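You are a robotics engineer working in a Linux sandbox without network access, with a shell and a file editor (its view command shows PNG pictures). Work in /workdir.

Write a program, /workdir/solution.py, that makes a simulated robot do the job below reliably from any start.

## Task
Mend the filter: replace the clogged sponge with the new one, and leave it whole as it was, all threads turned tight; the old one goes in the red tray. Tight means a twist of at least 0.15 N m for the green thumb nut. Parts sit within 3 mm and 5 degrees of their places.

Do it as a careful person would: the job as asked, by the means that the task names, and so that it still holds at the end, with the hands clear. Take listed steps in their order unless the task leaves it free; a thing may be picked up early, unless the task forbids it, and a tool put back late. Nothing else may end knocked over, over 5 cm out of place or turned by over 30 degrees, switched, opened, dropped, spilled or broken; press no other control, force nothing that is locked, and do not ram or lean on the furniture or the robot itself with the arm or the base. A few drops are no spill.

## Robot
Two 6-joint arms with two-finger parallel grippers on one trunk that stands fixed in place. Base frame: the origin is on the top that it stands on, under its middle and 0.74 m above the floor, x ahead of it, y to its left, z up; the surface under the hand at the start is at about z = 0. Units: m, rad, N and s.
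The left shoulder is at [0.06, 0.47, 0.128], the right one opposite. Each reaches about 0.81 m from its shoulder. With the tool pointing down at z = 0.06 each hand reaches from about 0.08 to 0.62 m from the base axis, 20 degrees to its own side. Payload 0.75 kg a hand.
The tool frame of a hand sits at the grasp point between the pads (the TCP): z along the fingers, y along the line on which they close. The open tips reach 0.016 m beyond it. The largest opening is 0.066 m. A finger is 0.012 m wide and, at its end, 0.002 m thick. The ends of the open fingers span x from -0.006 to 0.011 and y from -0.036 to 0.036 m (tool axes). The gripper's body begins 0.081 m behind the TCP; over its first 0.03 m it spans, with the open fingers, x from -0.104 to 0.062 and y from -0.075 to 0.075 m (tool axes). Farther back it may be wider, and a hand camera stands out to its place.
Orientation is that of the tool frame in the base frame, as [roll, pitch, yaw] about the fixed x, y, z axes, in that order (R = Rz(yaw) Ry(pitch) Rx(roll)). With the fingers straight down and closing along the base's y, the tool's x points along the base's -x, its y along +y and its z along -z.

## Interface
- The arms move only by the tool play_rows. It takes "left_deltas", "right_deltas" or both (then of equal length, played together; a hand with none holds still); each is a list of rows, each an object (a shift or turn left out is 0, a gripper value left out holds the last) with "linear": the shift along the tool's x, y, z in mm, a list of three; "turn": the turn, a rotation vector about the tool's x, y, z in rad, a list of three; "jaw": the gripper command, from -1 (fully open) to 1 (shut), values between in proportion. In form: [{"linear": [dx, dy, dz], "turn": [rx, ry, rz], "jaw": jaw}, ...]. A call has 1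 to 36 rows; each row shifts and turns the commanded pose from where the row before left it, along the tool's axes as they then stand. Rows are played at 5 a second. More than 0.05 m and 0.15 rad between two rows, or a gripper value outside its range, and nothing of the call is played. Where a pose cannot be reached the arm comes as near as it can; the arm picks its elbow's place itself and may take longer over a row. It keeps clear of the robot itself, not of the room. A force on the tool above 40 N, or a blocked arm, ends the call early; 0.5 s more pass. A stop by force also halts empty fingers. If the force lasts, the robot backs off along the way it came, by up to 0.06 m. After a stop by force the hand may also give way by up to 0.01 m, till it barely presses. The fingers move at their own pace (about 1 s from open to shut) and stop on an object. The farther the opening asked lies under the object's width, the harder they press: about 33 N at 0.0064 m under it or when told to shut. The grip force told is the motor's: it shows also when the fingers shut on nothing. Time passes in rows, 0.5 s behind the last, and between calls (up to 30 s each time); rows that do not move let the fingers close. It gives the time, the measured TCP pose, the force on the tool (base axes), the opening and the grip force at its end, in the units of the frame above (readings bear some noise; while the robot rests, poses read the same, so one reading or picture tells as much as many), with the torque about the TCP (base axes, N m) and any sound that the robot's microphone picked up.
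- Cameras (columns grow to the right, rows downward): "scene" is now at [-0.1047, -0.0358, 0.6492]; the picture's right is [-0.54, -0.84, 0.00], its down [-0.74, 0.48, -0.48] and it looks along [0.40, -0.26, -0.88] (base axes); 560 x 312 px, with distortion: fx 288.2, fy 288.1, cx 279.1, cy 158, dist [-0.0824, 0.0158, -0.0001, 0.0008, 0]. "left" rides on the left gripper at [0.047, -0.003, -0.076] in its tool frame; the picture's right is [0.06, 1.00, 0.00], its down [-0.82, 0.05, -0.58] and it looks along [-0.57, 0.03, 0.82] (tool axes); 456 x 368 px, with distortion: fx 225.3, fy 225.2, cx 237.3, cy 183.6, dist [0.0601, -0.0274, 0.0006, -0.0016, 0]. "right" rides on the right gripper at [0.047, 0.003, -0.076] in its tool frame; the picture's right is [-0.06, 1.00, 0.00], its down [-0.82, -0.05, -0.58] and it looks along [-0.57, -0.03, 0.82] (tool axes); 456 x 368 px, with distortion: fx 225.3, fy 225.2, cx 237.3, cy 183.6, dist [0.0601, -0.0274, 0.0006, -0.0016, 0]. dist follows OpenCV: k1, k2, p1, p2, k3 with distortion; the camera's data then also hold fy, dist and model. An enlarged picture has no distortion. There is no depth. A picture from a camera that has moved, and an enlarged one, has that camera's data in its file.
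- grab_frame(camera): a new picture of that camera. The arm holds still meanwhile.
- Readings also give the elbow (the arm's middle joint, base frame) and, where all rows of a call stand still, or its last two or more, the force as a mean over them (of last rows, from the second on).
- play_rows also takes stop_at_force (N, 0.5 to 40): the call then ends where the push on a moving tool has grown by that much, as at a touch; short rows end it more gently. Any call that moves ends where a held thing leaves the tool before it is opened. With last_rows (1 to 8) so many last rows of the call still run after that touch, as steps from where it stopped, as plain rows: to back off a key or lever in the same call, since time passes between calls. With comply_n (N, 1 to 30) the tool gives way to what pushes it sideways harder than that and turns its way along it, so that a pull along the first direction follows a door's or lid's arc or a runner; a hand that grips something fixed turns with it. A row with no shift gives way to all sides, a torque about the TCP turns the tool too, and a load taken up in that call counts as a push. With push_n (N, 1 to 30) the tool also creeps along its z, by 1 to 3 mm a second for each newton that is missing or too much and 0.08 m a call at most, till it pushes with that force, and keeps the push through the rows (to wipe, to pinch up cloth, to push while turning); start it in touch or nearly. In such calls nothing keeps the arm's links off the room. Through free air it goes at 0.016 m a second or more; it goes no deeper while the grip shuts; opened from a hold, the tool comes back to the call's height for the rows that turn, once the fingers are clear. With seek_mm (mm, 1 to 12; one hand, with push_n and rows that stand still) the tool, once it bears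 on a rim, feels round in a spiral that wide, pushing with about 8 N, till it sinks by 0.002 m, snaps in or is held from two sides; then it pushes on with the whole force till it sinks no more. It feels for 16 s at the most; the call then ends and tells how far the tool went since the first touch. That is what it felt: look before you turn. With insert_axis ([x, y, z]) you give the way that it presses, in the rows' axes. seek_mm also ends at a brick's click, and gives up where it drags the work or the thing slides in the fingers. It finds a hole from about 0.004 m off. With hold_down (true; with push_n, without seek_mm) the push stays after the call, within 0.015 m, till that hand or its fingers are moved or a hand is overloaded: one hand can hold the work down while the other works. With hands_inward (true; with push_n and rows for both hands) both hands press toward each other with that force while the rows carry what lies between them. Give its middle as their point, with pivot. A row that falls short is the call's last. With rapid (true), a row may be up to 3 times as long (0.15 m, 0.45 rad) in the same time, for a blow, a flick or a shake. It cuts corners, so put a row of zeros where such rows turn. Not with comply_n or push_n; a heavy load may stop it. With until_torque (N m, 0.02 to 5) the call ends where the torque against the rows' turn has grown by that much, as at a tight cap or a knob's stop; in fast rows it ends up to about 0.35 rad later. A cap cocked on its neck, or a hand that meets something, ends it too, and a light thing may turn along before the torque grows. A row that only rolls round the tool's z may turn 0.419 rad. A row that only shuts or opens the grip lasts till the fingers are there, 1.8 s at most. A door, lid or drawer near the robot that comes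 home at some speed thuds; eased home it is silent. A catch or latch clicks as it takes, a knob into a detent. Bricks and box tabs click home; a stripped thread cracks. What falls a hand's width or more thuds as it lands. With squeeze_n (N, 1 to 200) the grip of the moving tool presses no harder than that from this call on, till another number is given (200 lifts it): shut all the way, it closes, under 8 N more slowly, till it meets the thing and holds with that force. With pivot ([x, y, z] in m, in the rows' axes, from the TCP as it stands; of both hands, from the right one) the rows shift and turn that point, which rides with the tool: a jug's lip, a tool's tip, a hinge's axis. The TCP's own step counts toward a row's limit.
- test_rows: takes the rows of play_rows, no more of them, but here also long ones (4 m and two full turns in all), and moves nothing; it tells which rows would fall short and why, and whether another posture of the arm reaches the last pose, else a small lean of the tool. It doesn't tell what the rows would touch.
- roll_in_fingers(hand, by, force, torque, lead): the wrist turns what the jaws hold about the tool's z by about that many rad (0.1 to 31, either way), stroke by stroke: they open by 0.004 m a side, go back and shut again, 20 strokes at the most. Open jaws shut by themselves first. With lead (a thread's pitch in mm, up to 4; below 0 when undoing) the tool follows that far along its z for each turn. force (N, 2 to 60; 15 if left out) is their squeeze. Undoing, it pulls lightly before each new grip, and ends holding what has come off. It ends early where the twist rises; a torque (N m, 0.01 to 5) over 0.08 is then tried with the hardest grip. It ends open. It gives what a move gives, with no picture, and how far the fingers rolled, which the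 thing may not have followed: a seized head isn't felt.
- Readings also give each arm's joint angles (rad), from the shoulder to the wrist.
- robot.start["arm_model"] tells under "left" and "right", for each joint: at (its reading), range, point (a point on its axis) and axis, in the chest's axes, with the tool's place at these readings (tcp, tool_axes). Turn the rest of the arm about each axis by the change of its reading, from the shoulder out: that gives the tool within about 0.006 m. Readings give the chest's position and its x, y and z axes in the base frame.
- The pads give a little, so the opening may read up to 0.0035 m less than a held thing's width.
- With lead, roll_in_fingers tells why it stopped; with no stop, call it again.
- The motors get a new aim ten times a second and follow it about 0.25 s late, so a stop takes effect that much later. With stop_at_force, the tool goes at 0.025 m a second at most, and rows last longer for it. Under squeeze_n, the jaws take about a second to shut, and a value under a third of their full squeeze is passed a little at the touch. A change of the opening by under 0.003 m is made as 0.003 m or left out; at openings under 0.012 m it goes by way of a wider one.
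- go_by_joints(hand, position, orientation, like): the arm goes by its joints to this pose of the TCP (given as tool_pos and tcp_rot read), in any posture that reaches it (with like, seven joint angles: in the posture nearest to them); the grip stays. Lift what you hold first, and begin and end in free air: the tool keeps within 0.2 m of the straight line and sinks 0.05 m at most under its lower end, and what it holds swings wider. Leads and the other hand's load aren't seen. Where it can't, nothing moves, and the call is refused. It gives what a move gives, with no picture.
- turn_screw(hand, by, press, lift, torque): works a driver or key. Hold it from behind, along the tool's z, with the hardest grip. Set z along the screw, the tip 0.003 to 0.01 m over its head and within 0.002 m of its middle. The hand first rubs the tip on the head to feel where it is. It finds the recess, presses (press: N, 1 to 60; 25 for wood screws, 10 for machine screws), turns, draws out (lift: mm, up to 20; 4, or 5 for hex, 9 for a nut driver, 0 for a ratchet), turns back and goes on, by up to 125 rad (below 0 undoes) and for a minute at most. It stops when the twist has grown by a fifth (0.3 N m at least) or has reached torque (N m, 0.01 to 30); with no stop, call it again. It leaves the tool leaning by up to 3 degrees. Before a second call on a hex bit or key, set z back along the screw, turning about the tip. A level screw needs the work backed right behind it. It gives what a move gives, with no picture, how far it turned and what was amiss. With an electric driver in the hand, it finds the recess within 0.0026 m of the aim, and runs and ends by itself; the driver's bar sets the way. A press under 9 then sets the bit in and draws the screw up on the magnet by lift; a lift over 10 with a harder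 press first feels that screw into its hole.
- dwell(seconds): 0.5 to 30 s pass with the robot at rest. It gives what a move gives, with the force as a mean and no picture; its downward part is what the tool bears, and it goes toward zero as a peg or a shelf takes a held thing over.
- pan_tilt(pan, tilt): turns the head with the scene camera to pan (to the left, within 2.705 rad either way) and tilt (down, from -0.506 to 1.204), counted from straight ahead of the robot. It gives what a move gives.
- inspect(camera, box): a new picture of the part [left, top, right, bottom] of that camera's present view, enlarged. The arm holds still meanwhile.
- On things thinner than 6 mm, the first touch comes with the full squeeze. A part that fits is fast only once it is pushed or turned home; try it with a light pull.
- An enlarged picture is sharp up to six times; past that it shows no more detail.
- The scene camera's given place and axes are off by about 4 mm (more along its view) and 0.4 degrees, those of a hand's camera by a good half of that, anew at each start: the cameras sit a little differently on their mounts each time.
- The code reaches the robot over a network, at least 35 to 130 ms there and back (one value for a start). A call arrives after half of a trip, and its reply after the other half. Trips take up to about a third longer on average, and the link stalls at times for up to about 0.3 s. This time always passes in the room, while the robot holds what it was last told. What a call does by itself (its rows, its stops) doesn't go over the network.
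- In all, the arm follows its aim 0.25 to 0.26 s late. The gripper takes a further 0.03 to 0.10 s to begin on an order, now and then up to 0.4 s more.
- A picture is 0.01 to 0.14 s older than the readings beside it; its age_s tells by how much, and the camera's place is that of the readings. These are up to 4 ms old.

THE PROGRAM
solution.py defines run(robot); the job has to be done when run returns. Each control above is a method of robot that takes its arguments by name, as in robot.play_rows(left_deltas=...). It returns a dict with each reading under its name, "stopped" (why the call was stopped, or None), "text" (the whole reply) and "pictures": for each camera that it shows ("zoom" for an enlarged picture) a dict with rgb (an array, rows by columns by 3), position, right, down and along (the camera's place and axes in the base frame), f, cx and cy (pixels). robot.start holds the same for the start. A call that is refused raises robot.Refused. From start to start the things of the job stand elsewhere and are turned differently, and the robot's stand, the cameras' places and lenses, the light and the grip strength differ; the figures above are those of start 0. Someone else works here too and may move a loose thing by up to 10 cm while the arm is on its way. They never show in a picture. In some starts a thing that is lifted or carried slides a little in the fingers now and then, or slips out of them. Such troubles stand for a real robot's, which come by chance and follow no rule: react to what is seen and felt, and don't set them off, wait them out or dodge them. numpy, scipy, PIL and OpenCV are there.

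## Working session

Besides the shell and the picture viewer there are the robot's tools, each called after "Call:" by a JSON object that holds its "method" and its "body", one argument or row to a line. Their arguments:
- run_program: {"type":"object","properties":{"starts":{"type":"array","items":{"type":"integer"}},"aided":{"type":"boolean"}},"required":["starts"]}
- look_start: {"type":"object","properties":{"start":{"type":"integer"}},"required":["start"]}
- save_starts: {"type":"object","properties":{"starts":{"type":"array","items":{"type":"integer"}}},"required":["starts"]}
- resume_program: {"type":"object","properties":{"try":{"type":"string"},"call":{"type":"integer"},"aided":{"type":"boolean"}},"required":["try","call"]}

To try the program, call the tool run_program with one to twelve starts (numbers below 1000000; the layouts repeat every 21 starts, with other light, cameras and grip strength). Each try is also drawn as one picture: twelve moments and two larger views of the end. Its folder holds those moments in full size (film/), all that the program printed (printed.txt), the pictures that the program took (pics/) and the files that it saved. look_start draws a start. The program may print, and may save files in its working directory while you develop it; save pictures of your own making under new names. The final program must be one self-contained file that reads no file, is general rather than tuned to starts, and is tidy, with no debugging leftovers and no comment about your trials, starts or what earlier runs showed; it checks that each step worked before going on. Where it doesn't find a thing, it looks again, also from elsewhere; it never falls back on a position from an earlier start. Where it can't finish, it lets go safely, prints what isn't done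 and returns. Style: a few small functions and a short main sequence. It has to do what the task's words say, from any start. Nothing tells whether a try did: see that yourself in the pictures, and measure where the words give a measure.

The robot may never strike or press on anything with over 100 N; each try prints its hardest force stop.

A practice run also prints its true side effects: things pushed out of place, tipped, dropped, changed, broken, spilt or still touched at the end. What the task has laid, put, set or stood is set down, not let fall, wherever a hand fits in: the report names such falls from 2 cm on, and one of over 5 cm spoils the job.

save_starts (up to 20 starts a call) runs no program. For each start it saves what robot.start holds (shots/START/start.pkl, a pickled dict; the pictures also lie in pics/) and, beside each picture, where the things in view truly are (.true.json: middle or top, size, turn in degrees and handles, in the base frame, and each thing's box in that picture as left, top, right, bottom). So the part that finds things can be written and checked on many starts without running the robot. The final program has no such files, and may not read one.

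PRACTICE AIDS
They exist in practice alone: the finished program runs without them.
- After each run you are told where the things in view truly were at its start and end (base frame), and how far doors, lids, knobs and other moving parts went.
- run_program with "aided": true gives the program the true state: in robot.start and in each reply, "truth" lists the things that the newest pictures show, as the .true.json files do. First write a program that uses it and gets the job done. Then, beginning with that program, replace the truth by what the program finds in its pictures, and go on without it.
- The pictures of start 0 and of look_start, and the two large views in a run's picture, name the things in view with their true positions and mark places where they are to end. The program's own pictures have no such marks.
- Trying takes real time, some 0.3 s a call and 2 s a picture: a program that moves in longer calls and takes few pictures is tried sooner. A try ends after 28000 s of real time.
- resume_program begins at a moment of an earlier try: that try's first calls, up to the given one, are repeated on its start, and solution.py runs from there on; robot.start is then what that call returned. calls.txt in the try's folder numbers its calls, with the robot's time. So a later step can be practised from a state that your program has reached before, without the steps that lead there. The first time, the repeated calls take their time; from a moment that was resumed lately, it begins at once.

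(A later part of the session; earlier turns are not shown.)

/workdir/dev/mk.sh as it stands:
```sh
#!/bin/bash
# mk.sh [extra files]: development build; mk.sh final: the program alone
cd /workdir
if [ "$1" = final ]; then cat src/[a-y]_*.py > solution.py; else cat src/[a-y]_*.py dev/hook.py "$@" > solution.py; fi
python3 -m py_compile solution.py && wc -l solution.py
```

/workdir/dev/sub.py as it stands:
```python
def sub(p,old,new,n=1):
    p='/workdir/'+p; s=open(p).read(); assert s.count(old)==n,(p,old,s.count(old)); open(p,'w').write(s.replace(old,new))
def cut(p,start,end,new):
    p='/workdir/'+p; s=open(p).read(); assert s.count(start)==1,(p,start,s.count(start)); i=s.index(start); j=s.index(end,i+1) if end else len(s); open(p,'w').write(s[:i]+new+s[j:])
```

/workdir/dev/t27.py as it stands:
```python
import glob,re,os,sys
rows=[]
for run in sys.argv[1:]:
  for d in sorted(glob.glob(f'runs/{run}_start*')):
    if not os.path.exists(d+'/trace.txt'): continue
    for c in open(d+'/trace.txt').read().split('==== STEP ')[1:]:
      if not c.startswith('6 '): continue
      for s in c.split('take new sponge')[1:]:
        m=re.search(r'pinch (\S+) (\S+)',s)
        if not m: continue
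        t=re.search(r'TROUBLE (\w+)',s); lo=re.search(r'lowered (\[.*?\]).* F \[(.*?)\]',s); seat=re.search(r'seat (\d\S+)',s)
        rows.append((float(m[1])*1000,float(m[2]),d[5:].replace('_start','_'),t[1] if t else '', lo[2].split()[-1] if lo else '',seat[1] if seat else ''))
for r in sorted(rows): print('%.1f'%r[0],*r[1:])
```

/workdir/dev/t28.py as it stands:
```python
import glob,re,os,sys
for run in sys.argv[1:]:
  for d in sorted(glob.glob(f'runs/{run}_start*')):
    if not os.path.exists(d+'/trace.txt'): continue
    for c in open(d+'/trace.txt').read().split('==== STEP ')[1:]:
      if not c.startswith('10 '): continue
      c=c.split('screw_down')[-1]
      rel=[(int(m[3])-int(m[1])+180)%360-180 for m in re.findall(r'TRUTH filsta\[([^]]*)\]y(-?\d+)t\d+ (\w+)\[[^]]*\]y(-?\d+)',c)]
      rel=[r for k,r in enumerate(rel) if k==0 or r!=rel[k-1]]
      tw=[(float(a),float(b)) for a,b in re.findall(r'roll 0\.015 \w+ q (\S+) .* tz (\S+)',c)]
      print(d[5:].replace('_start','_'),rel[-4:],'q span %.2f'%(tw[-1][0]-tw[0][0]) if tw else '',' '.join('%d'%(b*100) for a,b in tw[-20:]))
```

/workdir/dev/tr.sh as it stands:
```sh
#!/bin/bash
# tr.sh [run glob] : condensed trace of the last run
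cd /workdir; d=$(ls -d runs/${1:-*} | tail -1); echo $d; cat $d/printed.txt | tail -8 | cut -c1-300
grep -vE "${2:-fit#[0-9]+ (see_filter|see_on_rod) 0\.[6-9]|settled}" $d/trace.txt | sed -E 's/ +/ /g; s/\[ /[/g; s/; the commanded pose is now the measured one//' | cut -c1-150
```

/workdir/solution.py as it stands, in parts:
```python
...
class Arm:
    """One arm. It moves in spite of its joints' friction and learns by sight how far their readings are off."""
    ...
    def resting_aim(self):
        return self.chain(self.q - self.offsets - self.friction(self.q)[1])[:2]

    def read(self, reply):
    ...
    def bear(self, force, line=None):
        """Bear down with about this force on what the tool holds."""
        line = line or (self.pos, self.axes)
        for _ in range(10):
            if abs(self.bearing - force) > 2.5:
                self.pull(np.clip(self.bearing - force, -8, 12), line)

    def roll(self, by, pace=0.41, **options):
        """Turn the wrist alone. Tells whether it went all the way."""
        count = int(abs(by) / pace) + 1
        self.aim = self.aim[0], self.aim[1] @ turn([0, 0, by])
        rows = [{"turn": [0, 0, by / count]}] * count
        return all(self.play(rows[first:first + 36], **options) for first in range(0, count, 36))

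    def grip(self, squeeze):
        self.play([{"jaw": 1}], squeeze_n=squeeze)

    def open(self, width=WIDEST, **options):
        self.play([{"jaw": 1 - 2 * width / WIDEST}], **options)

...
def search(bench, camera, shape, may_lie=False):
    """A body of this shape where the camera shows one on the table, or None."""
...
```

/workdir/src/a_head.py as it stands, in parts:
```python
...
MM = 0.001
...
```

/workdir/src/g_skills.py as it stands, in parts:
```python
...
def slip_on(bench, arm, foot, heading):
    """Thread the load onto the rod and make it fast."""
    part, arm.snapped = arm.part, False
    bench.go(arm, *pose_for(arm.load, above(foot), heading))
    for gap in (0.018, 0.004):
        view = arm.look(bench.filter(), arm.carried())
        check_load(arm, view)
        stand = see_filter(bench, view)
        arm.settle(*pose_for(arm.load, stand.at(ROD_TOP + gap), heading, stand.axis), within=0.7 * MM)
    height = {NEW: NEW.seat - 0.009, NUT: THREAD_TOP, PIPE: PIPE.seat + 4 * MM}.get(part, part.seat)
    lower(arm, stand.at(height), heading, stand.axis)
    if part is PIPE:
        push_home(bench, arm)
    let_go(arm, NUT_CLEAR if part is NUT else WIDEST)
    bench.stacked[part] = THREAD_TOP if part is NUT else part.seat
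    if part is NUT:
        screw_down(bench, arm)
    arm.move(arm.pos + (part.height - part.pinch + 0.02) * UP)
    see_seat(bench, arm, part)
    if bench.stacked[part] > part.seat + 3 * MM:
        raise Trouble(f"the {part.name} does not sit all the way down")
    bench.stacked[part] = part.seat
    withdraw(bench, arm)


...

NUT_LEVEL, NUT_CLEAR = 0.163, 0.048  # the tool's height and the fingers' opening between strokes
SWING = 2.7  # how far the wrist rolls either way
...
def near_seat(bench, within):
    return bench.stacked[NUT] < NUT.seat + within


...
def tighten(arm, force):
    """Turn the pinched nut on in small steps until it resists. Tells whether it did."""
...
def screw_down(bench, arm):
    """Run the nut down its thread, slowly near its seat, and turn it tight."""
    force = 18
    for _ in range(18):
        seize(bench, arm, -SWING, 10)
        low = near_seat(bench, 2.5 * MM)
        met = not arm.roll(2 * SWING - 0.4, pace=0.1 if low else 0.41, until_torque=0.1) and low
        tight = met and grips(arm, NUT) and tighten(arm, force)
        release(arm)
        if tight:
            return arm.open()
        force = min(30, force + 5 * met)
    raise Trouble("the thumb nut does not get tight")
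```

```bash
cd /workdir; cat > dev/x10.py <<'E'


def run(robot):
    side = min(("left", "right"), key=lambda s: robot.start[s + "_gripper_width"])
    arm = Arm.__new__(Arm)
    arm.robot, arm.side, arm.offsets, arm.snapped, arm.part, arm.load = robot, side, np.zeros(6), False, None, None
    arm.shoulder = np.array([0.06, 0.47 if side == "left" else -0.47, 0.128])
    arm.read(robot.start); arm.aim = arm.resting_aim()
    print(side, arm.opening, arm.pos.round(4), round(arm.q[5], 2))
    if arm.q[5] < -1.5:
        arm.roll(np.pi / 2)
    arm.grip(33); arm.bear(18)
    out = []
    for _ in range(60):
        arm.roll(-0.015); out.append(round(-100 * arm.twist))
    print(arm.opening, arm.bearing, ' '.join(map(str, out)))
E
cat src/[a-y]_*.py dev/x10.py > solution.py
```

```text
(no output)
```

Call:
{"method": "resume_program", "body": {
  "try": "043_start64",
  "call": 565
}}

```text
start 64: the program ran to its end; ended at 984 s after 63 calls; force stops 0; side effects: tower nut is still touched; picture: runs/044_start64/film.png
truly, at the start (base frame, m): filter stand middle [0.251, -0.09, 0.086], turned -162.0 degrees; green gravel basket middle [0.251, -0.09, 0.033], turned -162.0 degrees; new sponge middle [0.116, -0.13, 0.018], turned -115.0 degrees; white ring basket middle [0.251, -0.09, 0.094], turned -162.0 degrees; orange carbon basket middle [0.251, -0.09, 0.12], turned -162.0 degrees; filter cover middle [0.251, -0.09, 0.138], turned -162.0 degrees; green thumb nut middle [0.251, -0.09, 0.15], turned -162.0 degrees; outlet pipe middle [0.251, -0.09, 0.186], turned -162.0 degrees; clogged sponge middle [0.251, -0.09, 0.063], turned -162.0 degrees; tower scrap top [0.137, 0.149, 0.004], turned -110.0 degrees; red tray middle [0.137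, 0.149, 0.015], turned -110.0 degrees; leaflet middle [0.422, -0.455, 0.133], turned -101.0 degrees
truly, at the end (base frame, m): filter stand middle [0.246, -0.108, 0.086], turned -159.0 degrees; green gravel basket middle [0.247, -0.108, 0.033], turned -159.0 degrees; new sponge middle [0.246, -0.108, 0.064], turned 33.0 degrees; white ring basket middle [0.246, -0.108, 0.094], turned -168.0 degrees; orange carbon basket middle [0.246, -0.108, 0.12], turned -168.0 degrees; filter cover middle [0.246, -0.108, 0.138], turned -155.0 degrees; green thumb nut middle [0.246, -0.108, 0.15], turned -121.0 degrees; outlet pipe middle [0.262, -0.219, 0.025], turned 180.0 degrees; clogged sponge middle [0.141, 0.155, 0.022], turned 174.0 degrees; tower scrap top [0.137, 0.149, 0.004], turned -110.0 degrees; red tray middle [0.137, 0.149, 0.015], turned -110.0 degrees; leaflet middle [0.422, -0.455, 0.133], turned -101.0 degrees
right 0.0479 [ 0.245  -0.1065  0.162 ] 0.65
0.0338 15.0 9 30 30 27 28 27 23 25 25 23 15 18 20 17 15 18 15 12 11 10 14 11 10 10 13 10 12 8 14 11 11 8 13 5 9 12 10 5 2 10 10 6 2 10 5 5 8 4 7 6 4 5 7 5 5 6 4 5 8 4
```

Call:
{"method": "resume_program", "body": {
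  "try": "042_start51",
  "call": 595
}}

```text
start 51: the program ran to its end; ended at 1015 s after 67 calls; force stops 0; side effects: tower cover is still touched; tower nut is still touched; picture: runs/045_start51/film.png
truly, at the start (base frame, m): filter stand middle [0.283, -0.001, 0.086], turned -101.0 degrees; green gravel basket middle [0.283, -0.001, 0.033], turned -101.0 degrees; new sponge middle [0.118, -0.186, 0.018], turned -106.0 degrees; white ring basket middle [0.283, -0.001, 0.094], turned -101.0 degrees; orange carbon basket middle [0.283, -0.001, 0.12], turned -101.0 degrees; filter cover middle [0.283, -0.001, 0.138], turned -101.0 degrees; green thumb nut middle [0.283, -0.001, 0.15], turned -101.0 degrees; outlet pipe middle [0.283, -0.001, 0.186], turned -101.0 degrees; clogged sponge middle [0.283, -0.001, 0.063], turned -101.0 degrees; tower scrap top [0.233, 0.199, 0.004], turned -122.0 degrees; red tray middle [0.233, 0.199, 0.015], turned -122.0 degrees; leaflet middle [0.39, -0.322, 0.133], turned -90.0 degrees
truly, at the end (base frame, m): filter stand middle [0.269, -0.002, 0.086], turned 132.0 degrees; green gravel basket middle [0.269, -0.002, 0.033], turned 133.0 degrees; new sponge middle [0.27, -0.003, 0.063], turned -136.0 degrees; white ring basket middle [0.27, -0.003, 0.094], turned 123.0 degrees; orange carbon basket middle [0.269, -0.002, 0.12], turned 116.0 degrees; filter cover middle [0.269, -0.002, 0.138], turned 177.0 degrees; green thumb nut middle [0.269, -0.002, 0.15], turned 143.0 degrees; outlet pipe middle [0.363, 0.105, 0.025], turned 148.0 degrees; clogged sponge middle [0.236, 0.204, 0.022], turned 94.0 degrees; tower scrap top [0.233, 0.199, 0.004], turned -122.0 degrees; red tray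 middle [0.233, 0.199, 0.015], turned -122.0 degrees; leaflet middle [0.39, -0.322, 0.133], turned -90.0 degrees
left 0.0481 [ 0.2713 -0.0019  0.1618] -2.57
0.0343 20.1 18 27 25 23 26 27 22 34 29 37 27 47 57 55 55 47 45 46 45 48 44 44 46 41 37 37 33 36 34 35 31 35 37 31 34 33 33 34 37 34 27 32 34 27 32 33 33 28 29 31 28 8 17 19 17 18 11 14 15 10
```

Call:
{"method": "resume_program", "body": {
  "try": "043_start58",
  "call": 576
}}

```text
start 58: the program ran to its end; ended at 972 s after 64 calls; force stops 0; side effects: tower nut is still touched; picture: runs/046_start58/film.png
truly, at the start (base frame, m): filter stand middle [0.131, -0.184, 0.086], turned -156.0 degrees; green gravel basket middle [0.131, -0.184, 0.033], turned -156.0 degrees; new sponge middle [0.013, -0.157, 0.018], turned -115.0 degrees; white ring basket middle [0.131, -0.184, 0.094], turned -156.0 degrees; orange carbon basket middle [0.131, -0.184, 0.12], turned -156.0 degrees; filter cover middle [0.131, -0.184, 0.138], turned -156.0 degrees; green thumb nut middle [0.131, -0.184, 0.15], turned -156.0 degrees; outlet pipe middle [0.131, -0.184, 0.186], turned -156.0 degrees; clogged sponge middle [0.131, -0.184, 0.063], turned -156.0 degrees; tower scrap top [0.238, 0.223, 0.004], turned -97.0 degrees; leaflet middle [0.438, -0.381, 0.133], turned -92.0 degrees; red tray middle [0.238, 0.223, 0.015], turned -97.0 degrees
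truly, at the end (base frame, m): filter stand middle [0.13, -0.199, 0.086], turned -176.0 degrees; green gravel basket middle [0.13, -0.199, 0.033], turned -177.0 degrees; new sponge middle [0.13, -0.198, 0.064], turned 86.0 degrees; white ring basket middle [0.13, -0.199, 0.094], turned -168.0 degrees; orange carbon basket middle [0.129, -0.199, 0.12], turned -174.0 degrees; filter cover middle [0.13, -0.199, 0.138], turned -171.0 degrees; green thumb nut middle [0.13, -0.199, 0.15], turned 145.0 degrees; outlet pipe middle [0.247, -0.108, 0.025], turned -165.0 degrees; clogged sponge middle [0.235, 0.231, 0.022], turned 94.0 degrees; tower scrap top [0.238, 0.223, 0.004], turned -97.0 degrees; leaflet middle [0.438, -0.381, 0.133], turned -92.0 degrees; red tray middle [0.238, 0.223, 0.015], turned -97.0 degrees
right 0.0479 [ 0.1209 -0.1931  0.1658] 0.85
0.035 15.7 27 28 26 26 29 20 21 20 23 15 18 19 16 14 19 13 14 11 15 11 11 11 9 13 10 9 9 13 8 6 6 5 6 5 4 0 7 5 6 2 3 3 5 2 7 7 2 2 2 5 3 7 3 4 -2 8 2 4 5 4
```

```bash
cd /workdir; cp dev/final_043.py solution.py; cat > dev/t29.py <<'E'
import glob,re,os,sys,numpy as np
out=[]
for run in sys.argv[1:]:
  for d in sorted(glob.glob(f'runs/{run}_start*')):
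    if not os.path.exists(d+'/trace.txt'): continue
    for c in open(d+'/trace.txt').read().split('==== STEP ')[1:]:
      if not c.startswith('10 ') or 'roll 0.015' not in c: continue
      side=re.search(r'screw_down (\w+)',c)[1][0]
      c=c[:c.rindex('roll 0.015')+200]; i=c.rindex('pinch')
      z=lambda s:float(s.split()[-1])
      foot=np.mean([z(x) for x in re.findall(r'see_filter .* foot \[([^]]*)\]',c[:i])[-4:][1::2]])
      P=[z(x)-foot for x in re.findall(r'pos \[([^]]*)\]',c[i:])]
      out.append((round(min(P),1),round(P[0],1),side,d[5:].replace('_start','_')))
print(' | '.join(' '.join(map(str,o)) for o in sorted(out)))
E
python3 dev/t29.py 031 034 039 040 042
```

```text
159.1 161.3 r 042_46 | 160.1 163.2 r 031_14 | 160.5 162.2 l 042_51 | 160.5 163.5 r 039_0 | 160.8 162.2 r 031_6 | 160.9 163.2 r 031_2 | 161.0 162.1 r 034_19 | 161.0 162.5 r 031_1 | 161.1 162.9 r 031_8 | 161.2 162.7 r 034_16 | 161.2 163.1 r 034_18 | 161.3 162.5 r 034_13 | 161.4 162.6 r 040_26 | 161.4 163.0 l 040_24 | 161.4 163.1 r 042_56 | 161.4 163.2 r 040_32 | 161.5 163.0 l 034_15 | 161.5 163.2 r 034_17 | 161.6 163.2 l 040_36 | 161.7 163.3 l 040_20 | 161.8 162.4 r 040_21 | 161.8 162.8 r 042_44 | 161.8 163.0 r 040_28 | 161.8 163.0 r 042_42 | 161.9 162.8 r 034_4 | 161.9 163.2 r 042_54 | 162.0 163.0 r 034_12 | 162.0 163.2 r 040_40 | 162.0 163.2 r 042_55 | 162.2 163.5 r 042_50 | 162.2 164.0 r 031_9 | 162.4 163.2 l 039_3 | 162.4 163.4 r 031_5 | 162.4 163.8 r 042_43 | 162.6 163.8 r 042_48
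```

```bash
cd /workdir; python3 - <<'E'
exec(open('/workdir/dev/sub.py').read())
p='src/g_skills.py'
sub(p,'NUT_LEVEL, NUT_CLEAR = 0.163, 0.048','NUT_LEVEL, NUT_CLEAR = 0.165, 0.048')
sub(p,'''    """Run the nut down its thread, slowly near its seat, and turn it tight."""
''','''    """Run the nut down its thread, slowly near its seat, and turn it tight. A twist felt with the fingertips sunk to the cover does not count."""
''')
sub(p,'''        low = near_seat(bench, 2.5 * MM)
''','''        low, level = near_seat(bench, 2.5 * MM), arm.pos[2]
''')
sub(p,'and tighten(arm, force)\n','and tighten(arm, force) and arm.pos[2] > level - 2.5 * MM\n')
E
sed -n '/^def screw_down/,$p' src/g_skills.py; dev/mk.sh
```

```text
def screw_down(bench, arm):
    """Run the nut down its thread, slowly near its seat, and turn it tight. A twist felt with the fingertips sunk to the cover does not count."""
    force = 18
    for _ in range(18):
        seize(bench, arm, -SWING, 10)
        low, level = near_seat(bench, 2.5 * MM), arm.pos[2]
        met = not arm.roll(2 * SWING - 0.4, pace=0.1 if low else 0.41, until_torque=0.1) and low
        tight = met and grips(arm, NUT) and tighten(arm, force) and arm.pos[2] > level - 2.5 * MM
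        release(arm)
        if tight:
            return arm.open()
        force = min(30, force + 5 * met)
    raise Trouble("the thumb nut does not get tight")
1563 solution.py
```

Call:
{"method": "run_program", "body": {
  "starts": [70,72,73,74,78,83,88],
  "aided": false
}}

```text
start 70: the program ran to its end; ended at 1071 s after 672 calls; force stops 0; side effects: none; picture: runs/047_start70/film.png
truly, at the start (base frame, m): filter stand middle [0.132, -0.065, 0.086], turned -106.0 degrees; green gravel basket middle [0.132, -0.065, 0.033], turned -106.0 degrees; new sponge middle [0.038, -0.131, 0.018], turned -116.0 degrees; white ring basket middle [0.132, -0.065, 0.094], turned -106.0 degrees; orange carbon basket middle [0.132, -0.065, 0.12], turned -106.0 degrees; filter cover middle [0.132, -0.065, 0.138], turned -106.0 degrees; green thumb nut middle [0.132, -0.065, 0.15], turned -106.0 degrees; outlet pipe middle [0.132, -0.065, 0.186], turned -106.0 degrees; clogged sponge middle [0.132, -0.065, 0.063], turned -106.0 degrees; tower scrap top [0.173, 0.167, 0.004], turned -117.0 degrees; leaflet middle [0.367, -0.357, 0.133], turned -104.0 degrees
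truly, at the end (base frame, m): filter stand middle [0.141, -0.082, 0.086], turned -134.0 degrees; green gravel basket middle [0.141, -0.081, 0.033], turned -134.0 degrees; new sponge middle [0.141, -0.082, 0.063], turned 42.0 degrees; white ring basket middle [0.141, -0.082, 0.094], turned -134.0 degrees; orange carbon basket middle [0.141, -0.083, 0.12], turned -132.0 degrees; filter cover middle [0.141, -0.082, 0.138], turned -135.0 degrees; green thumb nut middle [0.141, -0.082, 0.15], turned 69.0 degrees; outlet pipe middle [0.141, -0.082, 0.186], turned 35.0 degrees; clogged sponge middle [0.176, 0.169, 0.022], turned 179.0 degrees; tower scrap top [0.173, 0.167, 0.004], turned -117.0 degrees; leaflet middle [0.367, -0.357, 0.133], turned -104.0 degrees
Mishap: the outlet pipe does not sit all the way down.

start 72: the program ran to its end; ended at 1063 s after 665 calls; force stops 0; side effects: none; picture: runs/047_start72/film.png
truly, at the start (base frame, m): filter stand middle [0.283, -0.001, 0.086], turned -101.0 degrees; green gravel basket middle [0.283, -0.001, 0.033], turned -101.0 degrees; new sponge middle [0.118, -0.186, 0.018], turned -106.0 degrees; white ring basket middle [0.283, -0.001, 0.094], turned -101.0 degrees; orange carbon basket middle [0.283, -0.001, 0.12], turned -101.0 degrees; filter cover middle [0.283, -0.001, 0.138], turned -101.0 degrees; green thumb nut middle [0.283, -0.001, 0.15], turned -101.0 degrees; outlet pipe middle [0.283, -0.001, 0.186], turned -101.0 degrees; clogged sponge middle [0.283, -0.001, 0.063], turned -101.0 degrees; tower scrap top [0.233, 0.199, 0.004], turned -122.0 degrees; red tray middle [0.233, 0.199, 0.015], turned -122.0 degrees; leaflet middle [0.39, -0.322, 0.133], turned -90.0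 degrees
truly, at the end (base frame, m): filter stand middle [0.277, -0.014, 0.086], turned -100.0 degrees; green gravel basket middle [0.276, -0.014, 0.033], turned -97.0 degrees; new sponge middle [0.276, -0.014, 0.063], turned -157.0 degrees; white ring basket middle [0.276, -0.014, 0.094], turned -114.0 degrees; orange carbon basket middle [0.277, -0.014, 0.12], turned 39.0 degrees; filter cover middle [0.277, -0.014, 0.138], turned 80.0 degrees; green thumb nut middle [0.277, -0.014, 0.15], turned 112.0 degrees; outlet pipe middle [0.277, -0.014, 0.186], turned -102.0 degrees; clogged sponge middle [0.237, 0.199, 0.022], turned 66.0 degrees; tower scrap top [0.233, 0.199, 0.004], turned -122.0 degrees; leaflet middle [0.39, -0.322, 0.133], turned -90.0 degrees

start 73: the program ran to its end; ended at 65 s after 56 calls; force stops 0; side effects: none; picture: runs/047_start73/film.png
truly, at the start (base frame, m): filter stand middle [0.066, -0.275, 0.086], turned -43.0 degrees; green gravel basket middle [0.067, -0.276, 0.037], turned -38.0 degrees; new sponge middle [0.093, -0.287, 0.034], turned -80.0 degrees; white ring basket middle [0.065, -0.275, 0.097], turned -48.0 degrees; orange carbon basket middle [0.065, -0.275, 0.123], turned -45.0 degrees; filter cover middle [0.066, -0.275, 0.141], turned -34.0 degrees; green thumb nut middle [0.066, -0.275, 0.152], turned -34.0 degrees; outlet pipe middle [-0.037, -0.283, 0.01], turned -108.0 degrees; clogged sponge middle [0.066, -0.275, 0.067], turned -37.0 degrees; tower scrap top [0.194, -0.086, 0.004], turned 25.0 degrees; leaflet middle [0.419, -0.34, 0.133], turned -90.0 degrees
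truly, at the end (base frame, m): filter stand middle [0.066, -0.275, 0.086], turned -43.0 degrees; green gravel basket middle [0.067, -0.276, 0.037], turned -38.0 degrees; new sponge middle [0.093, -0.287, 0.034], turned -80.0 degrees; white ring basket middle [0.065, -0.275, 0.097], turned -48.0 degrees; orange carbon basket middle [0.065, -0.275, 0.123], turned -45.0 degrees; filter cover middle [0.066, -0.275, 0.141], turned -34.0 degrees; green thumb nut middle [0.066, -0.275, 0.152], turned -34.0 degrees; outlet pipe middle [-0.037, -0.283, 0.01], turned -108.0 degrees; clogged sponge middle [0.066, -0.275, 0.067], turned -37.0 degrees; tower scrap top [0.194, -0.086, 0.004], turned 25.0 degrees; leaflet middle [0.419, -0.34, 0.133], turned -90.0 degrees
Stopped: the new sponge is nowhere to be seen. Not done: take off the outlet pipe, take off the thumb nut, take off the cover, take off the orange basket, take off the white basket, put the clogged sponge in the tray, fit the new sponge, fit the white basket, fit the orange basket, fit the cover, fit the thumb nut, fit the outlet pipe.

start 74: the program ran to its end; ended at 982 s after 617 calls; force stops 0; side effects: none; picture: runs/047_start74/film.png
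truly, at the start (base frame, m): filter stand middle [0.171, -0.148, 0.086], turned -150.0 degrees; green gravel basket middle [0.171, -0.148, 0.033], turned -150.0 degrees; new sponge middle [0.087, -0.107, 0.018], turned -118.0 degrees; white ring basket middle [0.171, -0.148, 0.094], turned -150.0 degrees; orange carbon basket middle [0.171, -0.148, 0.12], turned -150.0 degrees; filter cover middle [0.171, -0.148, 0.138], turned -150.0 degrees; green thumb nut middle [0.171, -0.148, 0.15], turned -150.0 degrees; outlet pipe middle [0.171, -0.148, 0.186], turned -150.0 degrees; clogged sponge middle [0.171, -0.148, 0.063], turned -150.0 degrees; tower scrap top [0.136, 0.169, 0.004], turned -74.0 degrees; leaflet middle [0.401, -0.412, 0.133], turned -79.0 degrees
truly, at the end (base frame, m): filter stand middle [0.166, -0.152, 0.086], turned -151.0 degrees; green gravel basket middle [0.167, -0.152, 0.033], turned -151.0 degrees; new sponge middle [0.166, -0.153, 0.063], turned 49.0 degrees; white ring basket middle [0.166, -0.153, 0.094], turned -159.0 degrees; orange carbon basket middle [0.166, -0.152, 0.12], turned -170.0 degrees; filter cover middle [0.166, -0.152, 0.138], turned -156.0 degrees; green thumb nut middle [0.166, -0.152, 0.15], turned 79.0 degrees; outlet pipe middle [0.166, -0.152, 0.186], turned -153.0 degrees; clogged sponge middle [0.137, 0.167, 0.022], turned 65.0 degrees; tower scrap top [0.136, 0.169, 0.004], turned -74.0 degrees; leaflet middle [0.401, -0.412, 0.133], turned -79.0 degrees
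Mishap: the right arm was stopped in row 11 (right hand): the held thing left the tool; the commanded pose is now the measured one.

start 78: the program ran to its end; ended at 1020 s after 656 calls; force stops 0; side effects: none; picture: runs/047_start78/film.png
truly, at the start (base frame, m): filter stand middle [0.119, 0.091, 0.086], turned -92.0 degrees; green gravel basket middle [0.119, 0.091, 0.033], turned -92.0 degrees; new sponge middle [0.175, -0.221, 0.018], turned -84.0 degrees; white ring basket middle [0.119, 0.091, 0.094], turned -92.0 degrees; orange carbon basket middle [0.119, 0.091, 0.12], turned -92.0 degrees; filter cover middle [0.119, 0.091, 0.138], turned -92.0 degrees; green thumb nut middle [0.119, 0.091, 0.15], turned -92.0 degrees; outlet pipe middle [0.119, 0.091, 0.186], turned -92.0 degrees; clogged sponge middle [0.119, 0.091, 0.063], turned -92.0 degrees; tower scrap top [0.11, 0.289, 0.004], turned -86.0 degrees; leaflet middle [0.44, -0.303, 0.133], turned -86.0 degrees; red tray middle [0.11, 0.289, 0.015], turned -86.0 degrees
truly, at the end (base frame, m): filter stand middle [0.113, 0.105, 0.086], turned -106.0 degrees; green gravel basket middle [0.113, 0.104, 0.033], turned -106.0 degrees; new sponge middle [0.113, 0.105, 0.063], turned 164.0 degrees; white ring basket middle [0.113, 0.104, 0.094], turned -105.0 degrees; orange carbon basket middle [0.112, 0.104, 0.12], turned -105.0 degrees; filter cover middle [0.113, 0.105, 0.138], turned -106.0 degrees; green thumb nut middle [0.113, 0.105, 0.15], turned 140.0 degrees; outlet pipe middle [0.113, 0.105, 0.186], turned -123.0 degrees; clogged sponge middle [0.113, 0.287, 0.022], turned -85.0 degrees; tower scrap top [0.11, 0.289, 0.004], turned -86.0 degrees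; leaflet middle [0.44, -0.303, 0.133], turned -86.0 degrees; red tray middle [0.11, 0.289, 0.015], turned -86.0 degrees

start 83: the program ran to its end; ended at 1072 s after 667 calls; force stops 0; side effects: none; picture: runs/047_start83/film.png
truly, at the start (base frame, m): filter stand middle [0.171, 0.017, 0.086], turned -121.0 degrees; green gravel basket middle [0.171, 0.017, 0.033], turned -121.0 degrees; new sponge middle [0.16, -0.272, 0.018], turned -73.0 degrees; white ring basket middle [0.171, 0.017, 0.094], turned -121.0 degrees; orange carbon basket middle [0.171, 0.017, 0.12], turned -121.0 degrees; filter cover middle [0.171, 0.017, 0.138], turned -121.0 degrees; green thumb nut middle [0.171, 0.017, 0.15], turned -121.0 degrees; outlet pipe middle [0.171, 0.017, 0.186], turned -121.0 degrees; clogged sponge middle [0.171, 0.017, 0.063], turned -121.0 degrees; tower scrap top [0.03, 0.234, 0.004], turned -83.0 degrees; leaflet middle [0.396, -0.307, 0.133], turned -89.0 degrees; red tray middle [0.03, 0.234, 0.015], turned -83.0 degrees
truly, at the end (base frame, m): filter stand middle [0.169, 0.024, 0.086], turned -124.0 degrees; green gravel basket middle [0.169, 0.024, 0.033], turned -124.0 degrees; new sponge middle [0.169, 0.025, 0.063], turned 9.0 degrees; white ring basket middle [0.168, 0.024, 0.094], turned -122.0 degrees; orange carbon basket middle [0.17, 0.025, 0.12], turned -121.0 degrees; filter cover middle [0.17, 0.024, 0.138], turned -127.0 degrees; green thumb nut middle [0.169, 0.024, 0.15], turned 86.0 degrees; outlet pipe middle [0.169, 0.024, 0.186], turned -94.0 degrees; clogged sponge middle [0.023, 0.235, 0.022], turned -137.0 degrees; tower scrap top [0.03, 0.234, 0.004], turned -83.0 degrees; leaflet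 middle [0.396, -0.307, 0.133], turned -89.0 degrees
Mishap: the filter is not seen where it stood.

start 88: the program ran to its end; ended at 960 s after 617 calls; force stops 0; side effects: none; picture: runs/047_start88/film.png
truly, at the start (base frame, m): filter stand middle [0.131, -0.053, 0.086], turned -6.0 degrees; green gravel basket middle [0.131, -0.053, 0.033], turned -6.0 degrees; new sponge middle [0.187, -0.129, 0.018], turned -57.0 degrees; white ring basket middle [0.131, -0.053, 0.094], turned -6.0 degrees; orange carbon basket middle [0.131, -0.053, 0.12], turned -6.0 degrees; filter cover middle [0.131, -0.053, 0.138], turned -6.0 degrees; green thumb nut middle [0.131, -0.053, 0.15], turned -6.0 degrees; outlet pipe middle [0.131, -0.053, 0.186], turned -6.0 degrees; clogged sponge middle [0.131, -0.053, 0.063], turned -6.0 degrees; tower scrap top [0.198, 0.238, 0.004], turned -107.0 degrees; leaflet middle [0.45, -0.353, 0.133], turned -88.0 degrees; red tray middle [0.198, 0.238, 0.015], turned -107.0 degrees
truly, at the end (base frame, m): filter stand middle [0.125, -0.061, 0.086], turned -5.0 degrees; green gravel basket middle [0.125, -0.061, 0.033], turned -5.0 degrees; new sponge middle [0.124, -0.061, 0.063], turned -14.0 degrees; white ring basket middle [0.125, -0.062, 0.094], turned -6.0 degrees; orange carbon basket middle [0.125, -0.061, 0.12], turned -4.0 degrees; filter cover middle [0.124, -0.06, 0.138], turned -5.0 degrees; green thumb nut middle [0.125, -0.061, 0.15], turned -133.0 degrees; outlet pipe middle [0.125, -0.061, 0.186], turned -98.0 degrees; clogged sponge middle [0.193, 0.23, 0.022], turned 147.0 degrees; tower scrap top [0.198, 0.238, 0.004], turned -107.0 degrees; leaflet middle [0.45, -0.353,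 0.133], turned -88.0 degrees; red tray middle [0.198, 0.238, 0.015], turned -107.0 degrees
```

```bash
cd /workdir; python3 dev/t29.py 047; python3 dev/t28.py 047; python3 dev/t27.py 047; dev/tr.sh 047_start70 "fit#[0-9]+ (search|see_filter) |settled" | awk '/STEP 11 /,/END/' | head -60; dev/tr.sh 047_start83 "xxx" | grep -B9 -A3 TROUBLE | tail -16
```

```text
162.9 165.4 r 047_74 | 163.4 165.2 r 047_70 | 163.4 165.4 l 047_83 | 163.5 164.5 l 047_78 | 163.8 165.0 r 047_88 | 166.6 167.6 r 047_72
047_70 [] q span 0.29 14 11 12 14 20 17 17 20 20 22 21 23 24 23 26 24 28 27 33 34
047_72 [] q span 0.17 8 20 22 23 21 23 26 28 28 27 30 32 32
047_74 [] q span 0.29 17 17 27 26 27 27 24 28 24 12 9 16 19 21 23 26 27 28 32 34
047_78 [] q span 0.19 1 18 19 20 22 21 23 23 28 26 30 28 30 33 32
047_83 [] q span 0.25 15 17 19 15 19 19 20 24 23 19 23 28 25 27 28 28 30 32 32
047_88 [] q span 0.17 6 16 17 19 8 17 24 25 26 26 28 26 32 35
50.2 0.9 047_74  4.3 44.3
50.4 0.4 047_70  3.1 44.6
50.4 0.5 047_88  3.8 44.5
50.6 1.1 047_78  5.2 45.1
50.7 0.1 047_83 slip_on 4.6 
50.7 0.6 047_72  16.9 44.8
50.8 0.6 047_83  4.3 43.3
 568 ==== STEP 11 outlet pipe rod
 568 take outlet pipe t=911/1154
 570 fit#271 best_fit 0.85 moved [0.3 0.6 0.6] lean [0.6 0.1] foot [199.9 -175.9 0.6]
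 572 fit#272 best_fit 0.86 moved [0.6 -0.2 0.6] lean [0.7 0.1] foot [200.2 -176.1 0.6]
 574 pinch 0.0207 31.2 pos [202.1 -177.2 18.8] F [0. 0.9 0.1] tz 0.01
 574 lift right outlet pipe t=922/1160
 576 fit#273 best_fit 0.81 moved [0.5 -0.2 -1.1] lean [0.8 -0.6] foot [198.6 -177.9 61.6]
 576 load [2.4 0.1 19. ] [-0.8 -0.4] 0.0207 31.2
 576 slip_on right [136.6 -81.7 161. ] 1.4 t=924/1163
 578 fit#274 best_fit 0.90 moved [0.3 -1.2 -0.1] lean [-0.6 0.5] foot [138.3 -82.9 206.5]
 578 load [3.6 -0.7 19.2] [-0.9 0.2] 0.0207 31.1
 582 fit#277 best_fit 0.86 moved [0.1 0. -0.1] lean [0.3 -0.5] foot [136.8 -84.3 189.3]
 582 load [3.6 -0.8 19.3] [-1. 0.3] 0.0207 31.4
 586 lowered [0.4 1.8 -1.8] pos [136.3 -78.7 182. ] F [1.4 4.1 8.8] tz 0.01
 586 bear 10 pos [136.3 -78.7 182. ] F [1.4 4.1 8.8] tz 0.01
 587 pull right -6.2 pos [136.2 -78.8 181.8] F [1.7 6.5 13.7] tz -0.03
 587 bear 15 pos [136.2 -78.8 181.8] F [1.7 6.5 13.7] tz -0.03
 588 pull right -6.3 pos [136.1 -78.8 181.7] F [1.3 5.1 14.7] tz -0.04
 589 >> [141.6 -75. 185. ] [0.8, 3.9, 15.8] 0.0207 31.1 1 ['heard: snap']
 589 pull right -5.3 pos [136.3 -79. 180.7] F [0.8 3.9 15.8] tz -0.04
 590 pull right -4.2 pos [136.4 -78.6 180.3] F [1. 10. 26.8] tz -0.08
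 591 pull right 6.8 pos [136.3 -78.6 180.3] F [1.5 3.7 16.3] tz -0.01
 592 pull right -3.7 pos [136.4 -78.7 180.2] F [1.3 8.7 23.3] tz -0.04
 593 pull right 3.3 pos [136.4 -78.7 180.2] F [1.8 8.9 20.5] tz -0.03
 593 bear 20 pos [136.4 -78.7 180.2] F [1.8 8.9 20.5] tz -0.03
 594 pull right 12.0 pos [136.5 -78.8 180.2] F [1.4 4. 9.8] tz -0.03
 595 pull right 3.8 pos [136.5 -78.8 180.2] F [1.7 5.1 8.6] tz 0.01
 596 pull right 2.6 pos [136.5 -78.8 180.2] F [1.6 4.8 8.4] tz -0.07
 596 bear 6 pos [136.5 -78.8 180.2] F [1.6 4.8 8.4] tz -0.07
 599 fit#282 see_on_rod 0.96 moved [0.2 0.9 -0.1] lean [0.4 0.2] foot [136.7 -82.9 162.5]
 599 seat 165.5
 599 !!TROUBLE slip_on the outlet pipe does not sit all the way down
 599 regroup outlet pipe t=952/1207
 606 find_part outlet pipe t=964/1219
 612 fit#345 see_on_rod 0.89 moved [-0.6 1.1 0.4] lean [-0.1 0.1] foot [140.9 -80.5 161.4]
 612 take outlet pipe t=969/1231
 612 steady left t=969/1231
 624 pinch 0.0549 30.7 pos [142.9 -82.2 102.6] F [2.9 -4.4 0.1] tz -0.2
 631 pinch 0.0204 31.1 pos [137.3 -78.9 176.4] F [-1.6 0.6 -0.1] tz -0.01
 631 pull_off right left t=1013/1287
 632 pull left -7.0 pos [143.8 -79.8 91.5] F [-1.5 -12.1 7.4] tz 0.12
 632 bear 7.1 pos [143.8 -79.8 91.5] F [-1.5 -12.1 7.4] tz 0.12
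 633 pull right 5 pos [137.7 -78.2 176.6] F [1.2 3.3 -3.5] tz -0.05
 634 pull right 5 pos [137.8 -78.1 176.6] F [0. 2. -6.6] tz -0.02
 635 pull left -5.9 pos [144. -78.3 86.6] F [2.9 -21.2 16.9] tz 0.04
 636 pull left 3.3 pos [144.2 -78. 88.2] F [-0.5 -1.1 10.6] tz 0.1
 637 >> [137.5 -82.1 70.7] [-1.2, 0.7, 17.1] 0.0549 30.9 1 ['heard: pop']
 637 pull left -3.0 pos [144.8 -77.6 85.9] F [-1.2 0.7 17.1] tz 0.09
 638 pull left 3.5 pos [145.4 -79.6 85.9] F [-3.9 15. 11.1] tz 0.15
 638 bear 13.6 pos [145.4 -79.6 85.9] F [-3.9 15. 11.1] tz 0.15
 639 pull right 5 pos [138.1 -78. 179.3] F [1.4 6.7 -1.9] tz -0.01
 639 lift right outlet pipe t=1020/1331
 641 fit#354 best_fit 0.74 moved [1. -0. 3.] lean [1.7 -1.2] foot [136.7 -79.6 209.5]
 641 load [2. 0.2 15. ] [-0.3 -1.8] 0.0204 31.1
 645 slip_on right [135.6 -81.8 161. ] 1.4 t=1036/1369
 647 fit#355 best_fit 0.88 moved [-0. -0.5 0. ] lean [-1.8 0.3] foot [137.2 -81.6 206.8]
 647 load [2.6 -0.8 14.9] [-0.4 -0.1] 0.0204 31.5
 653 fit#358 best_fit 0.90 moved [-0.2 0.3 -0.1] lean [0.2 -0.3] foot [136.2 -79.8 188.7]
 653 load [2.3 -0.5 15.1] [-0.4 -0.2] 0.0204 30.5
 656 lowered [-0.2 1.1 -0.4] pos [136.4 -76.8 178.3] F [-0.1 3.3 4.7] tz -0.03
 331 >> [166.7 -260.9 24.4] [-0.7, 1.7, 0.1] 0.0482 1.3 1 ['row 1: the held thing left the tool']
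 332 pinch 0.0507 0.1 pos [153.7 -265.9 29.6] F [1. -7.9 0.9] tz 0.09
 332 lift left new sponge t=586/708
 334 fit#168 best_fit 0.88 moved [-0.6 2.4 2. ] lean [-0.1 0.5] foot [155.1 -269.9 80.8]
 334 load [22.8 0.2 20.9] [-47.3 -0.1] 0.051 1.9
 334 slip_on left [172.6 20. 46. ] 3.14 t=589/710
 337 fit#169 best_fit 0.88 moved [-0.3 -0.4 -0.4] lean [-0.4 0.8] foot [171.4 20.7 215.3]
 337 load [23.1 0.7 21.2] [-47.5 -0.3] 0.051 1.6
 337 fit#170 see_filter 0.00 moved [0. 0. 0.] lean [0. 0.] foot [172.6 20. 0. ]
 337 !!TROUBLE slip_on the filter is not seen where it stood
 337 regroup new sponge t=600/718
 344 fit#171 search 0.67 moved [-1.4 -0.4 -1. ] lean [0. -0.2] foot [166.1 22.4 -1. ]
 344 fit#172 search 0.68 moved [-1.2 -0.4 -1.3] lean [0. -0.2] foot [166.2 22.4 -1.3]
```

```bash
cd /workdir; python3 - <<'E'
import glob,re,os
for run in '031 034 035 037 039 040 042 047'.split():
  for d in sorted(glob.glob(f'runs/{run}_start*')):
    if not os.path.exists(d+'/trace.txt'): continue
    for c in open(d+'/trace.txt').read().split('==== STEP ')[1:]:
      if c.startswith('6 '):
        for s in c.split('slip_on ')[1:]:
          m=re.search(r'load \[.*?\] \[ *(\S+)',s)
          if m and float(m[1])<-43.5: print(d[5:],m[1],re.findall(r'see_filter (\S+)',s)[:4],re.findall(r'TROUBLE.*',s)[:1])
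      if c.startswith('11 '):
        print(re.findall(r'seat (\d\S+)',c),end='')
E
dev/tr.sh 047_start72 "xxx" | awk '/STEP 6 /,/STEP 7/' | tail -22
```

```text
['160.9']['161.0']['160.8']['164.1', '161.0']['161.0']['161.0']['161.0']['161.0']['160.9']['161.0']['161.0']['160.7']['161.0']['161.2']['160.9']['160.9']040_start20 -47.2 ['0.89', '0.89', '0.80', '0.81'] []
['160.9']['161.0']['160.7']['161.0']['161.2']['160.9']['161.0']['161.0']['160.7']['160.7']['160.5']['160.7']['160.7']['160.7']['160.6']['160.8']['160.5']['160.5']['165.5', '160.6']['160.8']['160.7']['160.5']047_start83 -47.5 ['0.00'] ['TROUBLE ']
047_start83 -47. [] []
['160.7']['160.5'] 331 pinch 0.0507 0.6 pos [115. -185.8 33.5] F [-1.4 0.2 -0.3] tz -0.05
 331 lift right new sponge t=593/709
 333 fit#124 best_fit 0.72 moved [-3. -1.2 1.1] lean [-0.2 -0.2] foot [116.6 -185.3 65.1]
 333 load [21.4 0.4 24.9] [-40. 0.2] 0.0507 0.5
 333 slip_on right [286.3 -10.3 46. ] 5.93 t=596/712
 335 fit#125 best_fit 0.78 moved [-0.8 0.5 0.3] lean [-0.3 -0.8] foot [283.9 -9.9 209.5]
 335 load [21.7 1. 24.2] [-39.8 -0.7] 0.0507 0.6
 335 fit#126 see_filter 0.83 moved [-3.6 -2.3 -0.2] lean [0.2 -0.2] foot [282.4 -12.2 -0.2]
 335 fit#127 see_filter 0.84 moved [-0. 0. -0.1] lean [0.2 -0.2] foot [282.3 -12.2 -0.3]
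 342 settled [-0.3 0.2 0.2]
 343 fit#128 best_fit 0.78 moved [-0.1 -0.1 0.3] lean [0.6 0. ] foot [282.5 -12.8 190.2]
 343 load [21.6 0.7 23.9] [-39.9 -0.3] 0.0507 0.9
 343 fit#129 see_filter 0.78 moved [-0.5 -0. 0.9] lean [0.3 0.1] foot [281.7 -12.8 0.9]
 343 fit#130 see_filter 0.79 moved [-0.3 0.1 0.3] lean [0.3 0.2] foot [281.4 -12.7 1.2]
 350 settled [-1.4 0.4 -0.3]
 352 lowered [1.3 3.9 12.8] pos [281.3 -9.3 83.2] F [-4. -0.1 16.9] tz -0.21
 354 bear 6 pos [284.6 -10.1 85.9] F [1.2 -0.1 7.8] tz 0.14
 357 fit#131 see_filter 0.84 moved [2.5 -0.6 -1.6] lean [0.3 0.6] foot [283.9 -14. -1.6]
 357 fit#132 see_filter 0.79 moved [1.1 -0.1 0.1] lean [-0.6 0.5] foot [286.5 -14.1 -1.5]
 357 fit#133 see_on_rod 0.90 moved [-1.6 0. 1.6] lean [-0. 0.2] foot [284.2 -13.5 44.6]
 357 seat 44.8
 359 ==== STEP 7 white basket rod
```

```bash
cd /workdir; python3 - <<'E'
exec(open('/workdir/dev/sub.py').read())
sub('src/g_skills.py','if bench.stacked[part] > part.seat + 3 * MM:','if bench.stacked[part] > part.seat + 3 * MM and not arm.snapped:')
E
dev/mk.sh final; cp solution.py dev/final_048.py; grep -nE "hook|pickle|truth|open\(['\"]" solution.py; md5sum solution.py
```

```text
1471 solution.py
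e3194a05daacd0c9566ed1ff8e9ca667  solution.py
```

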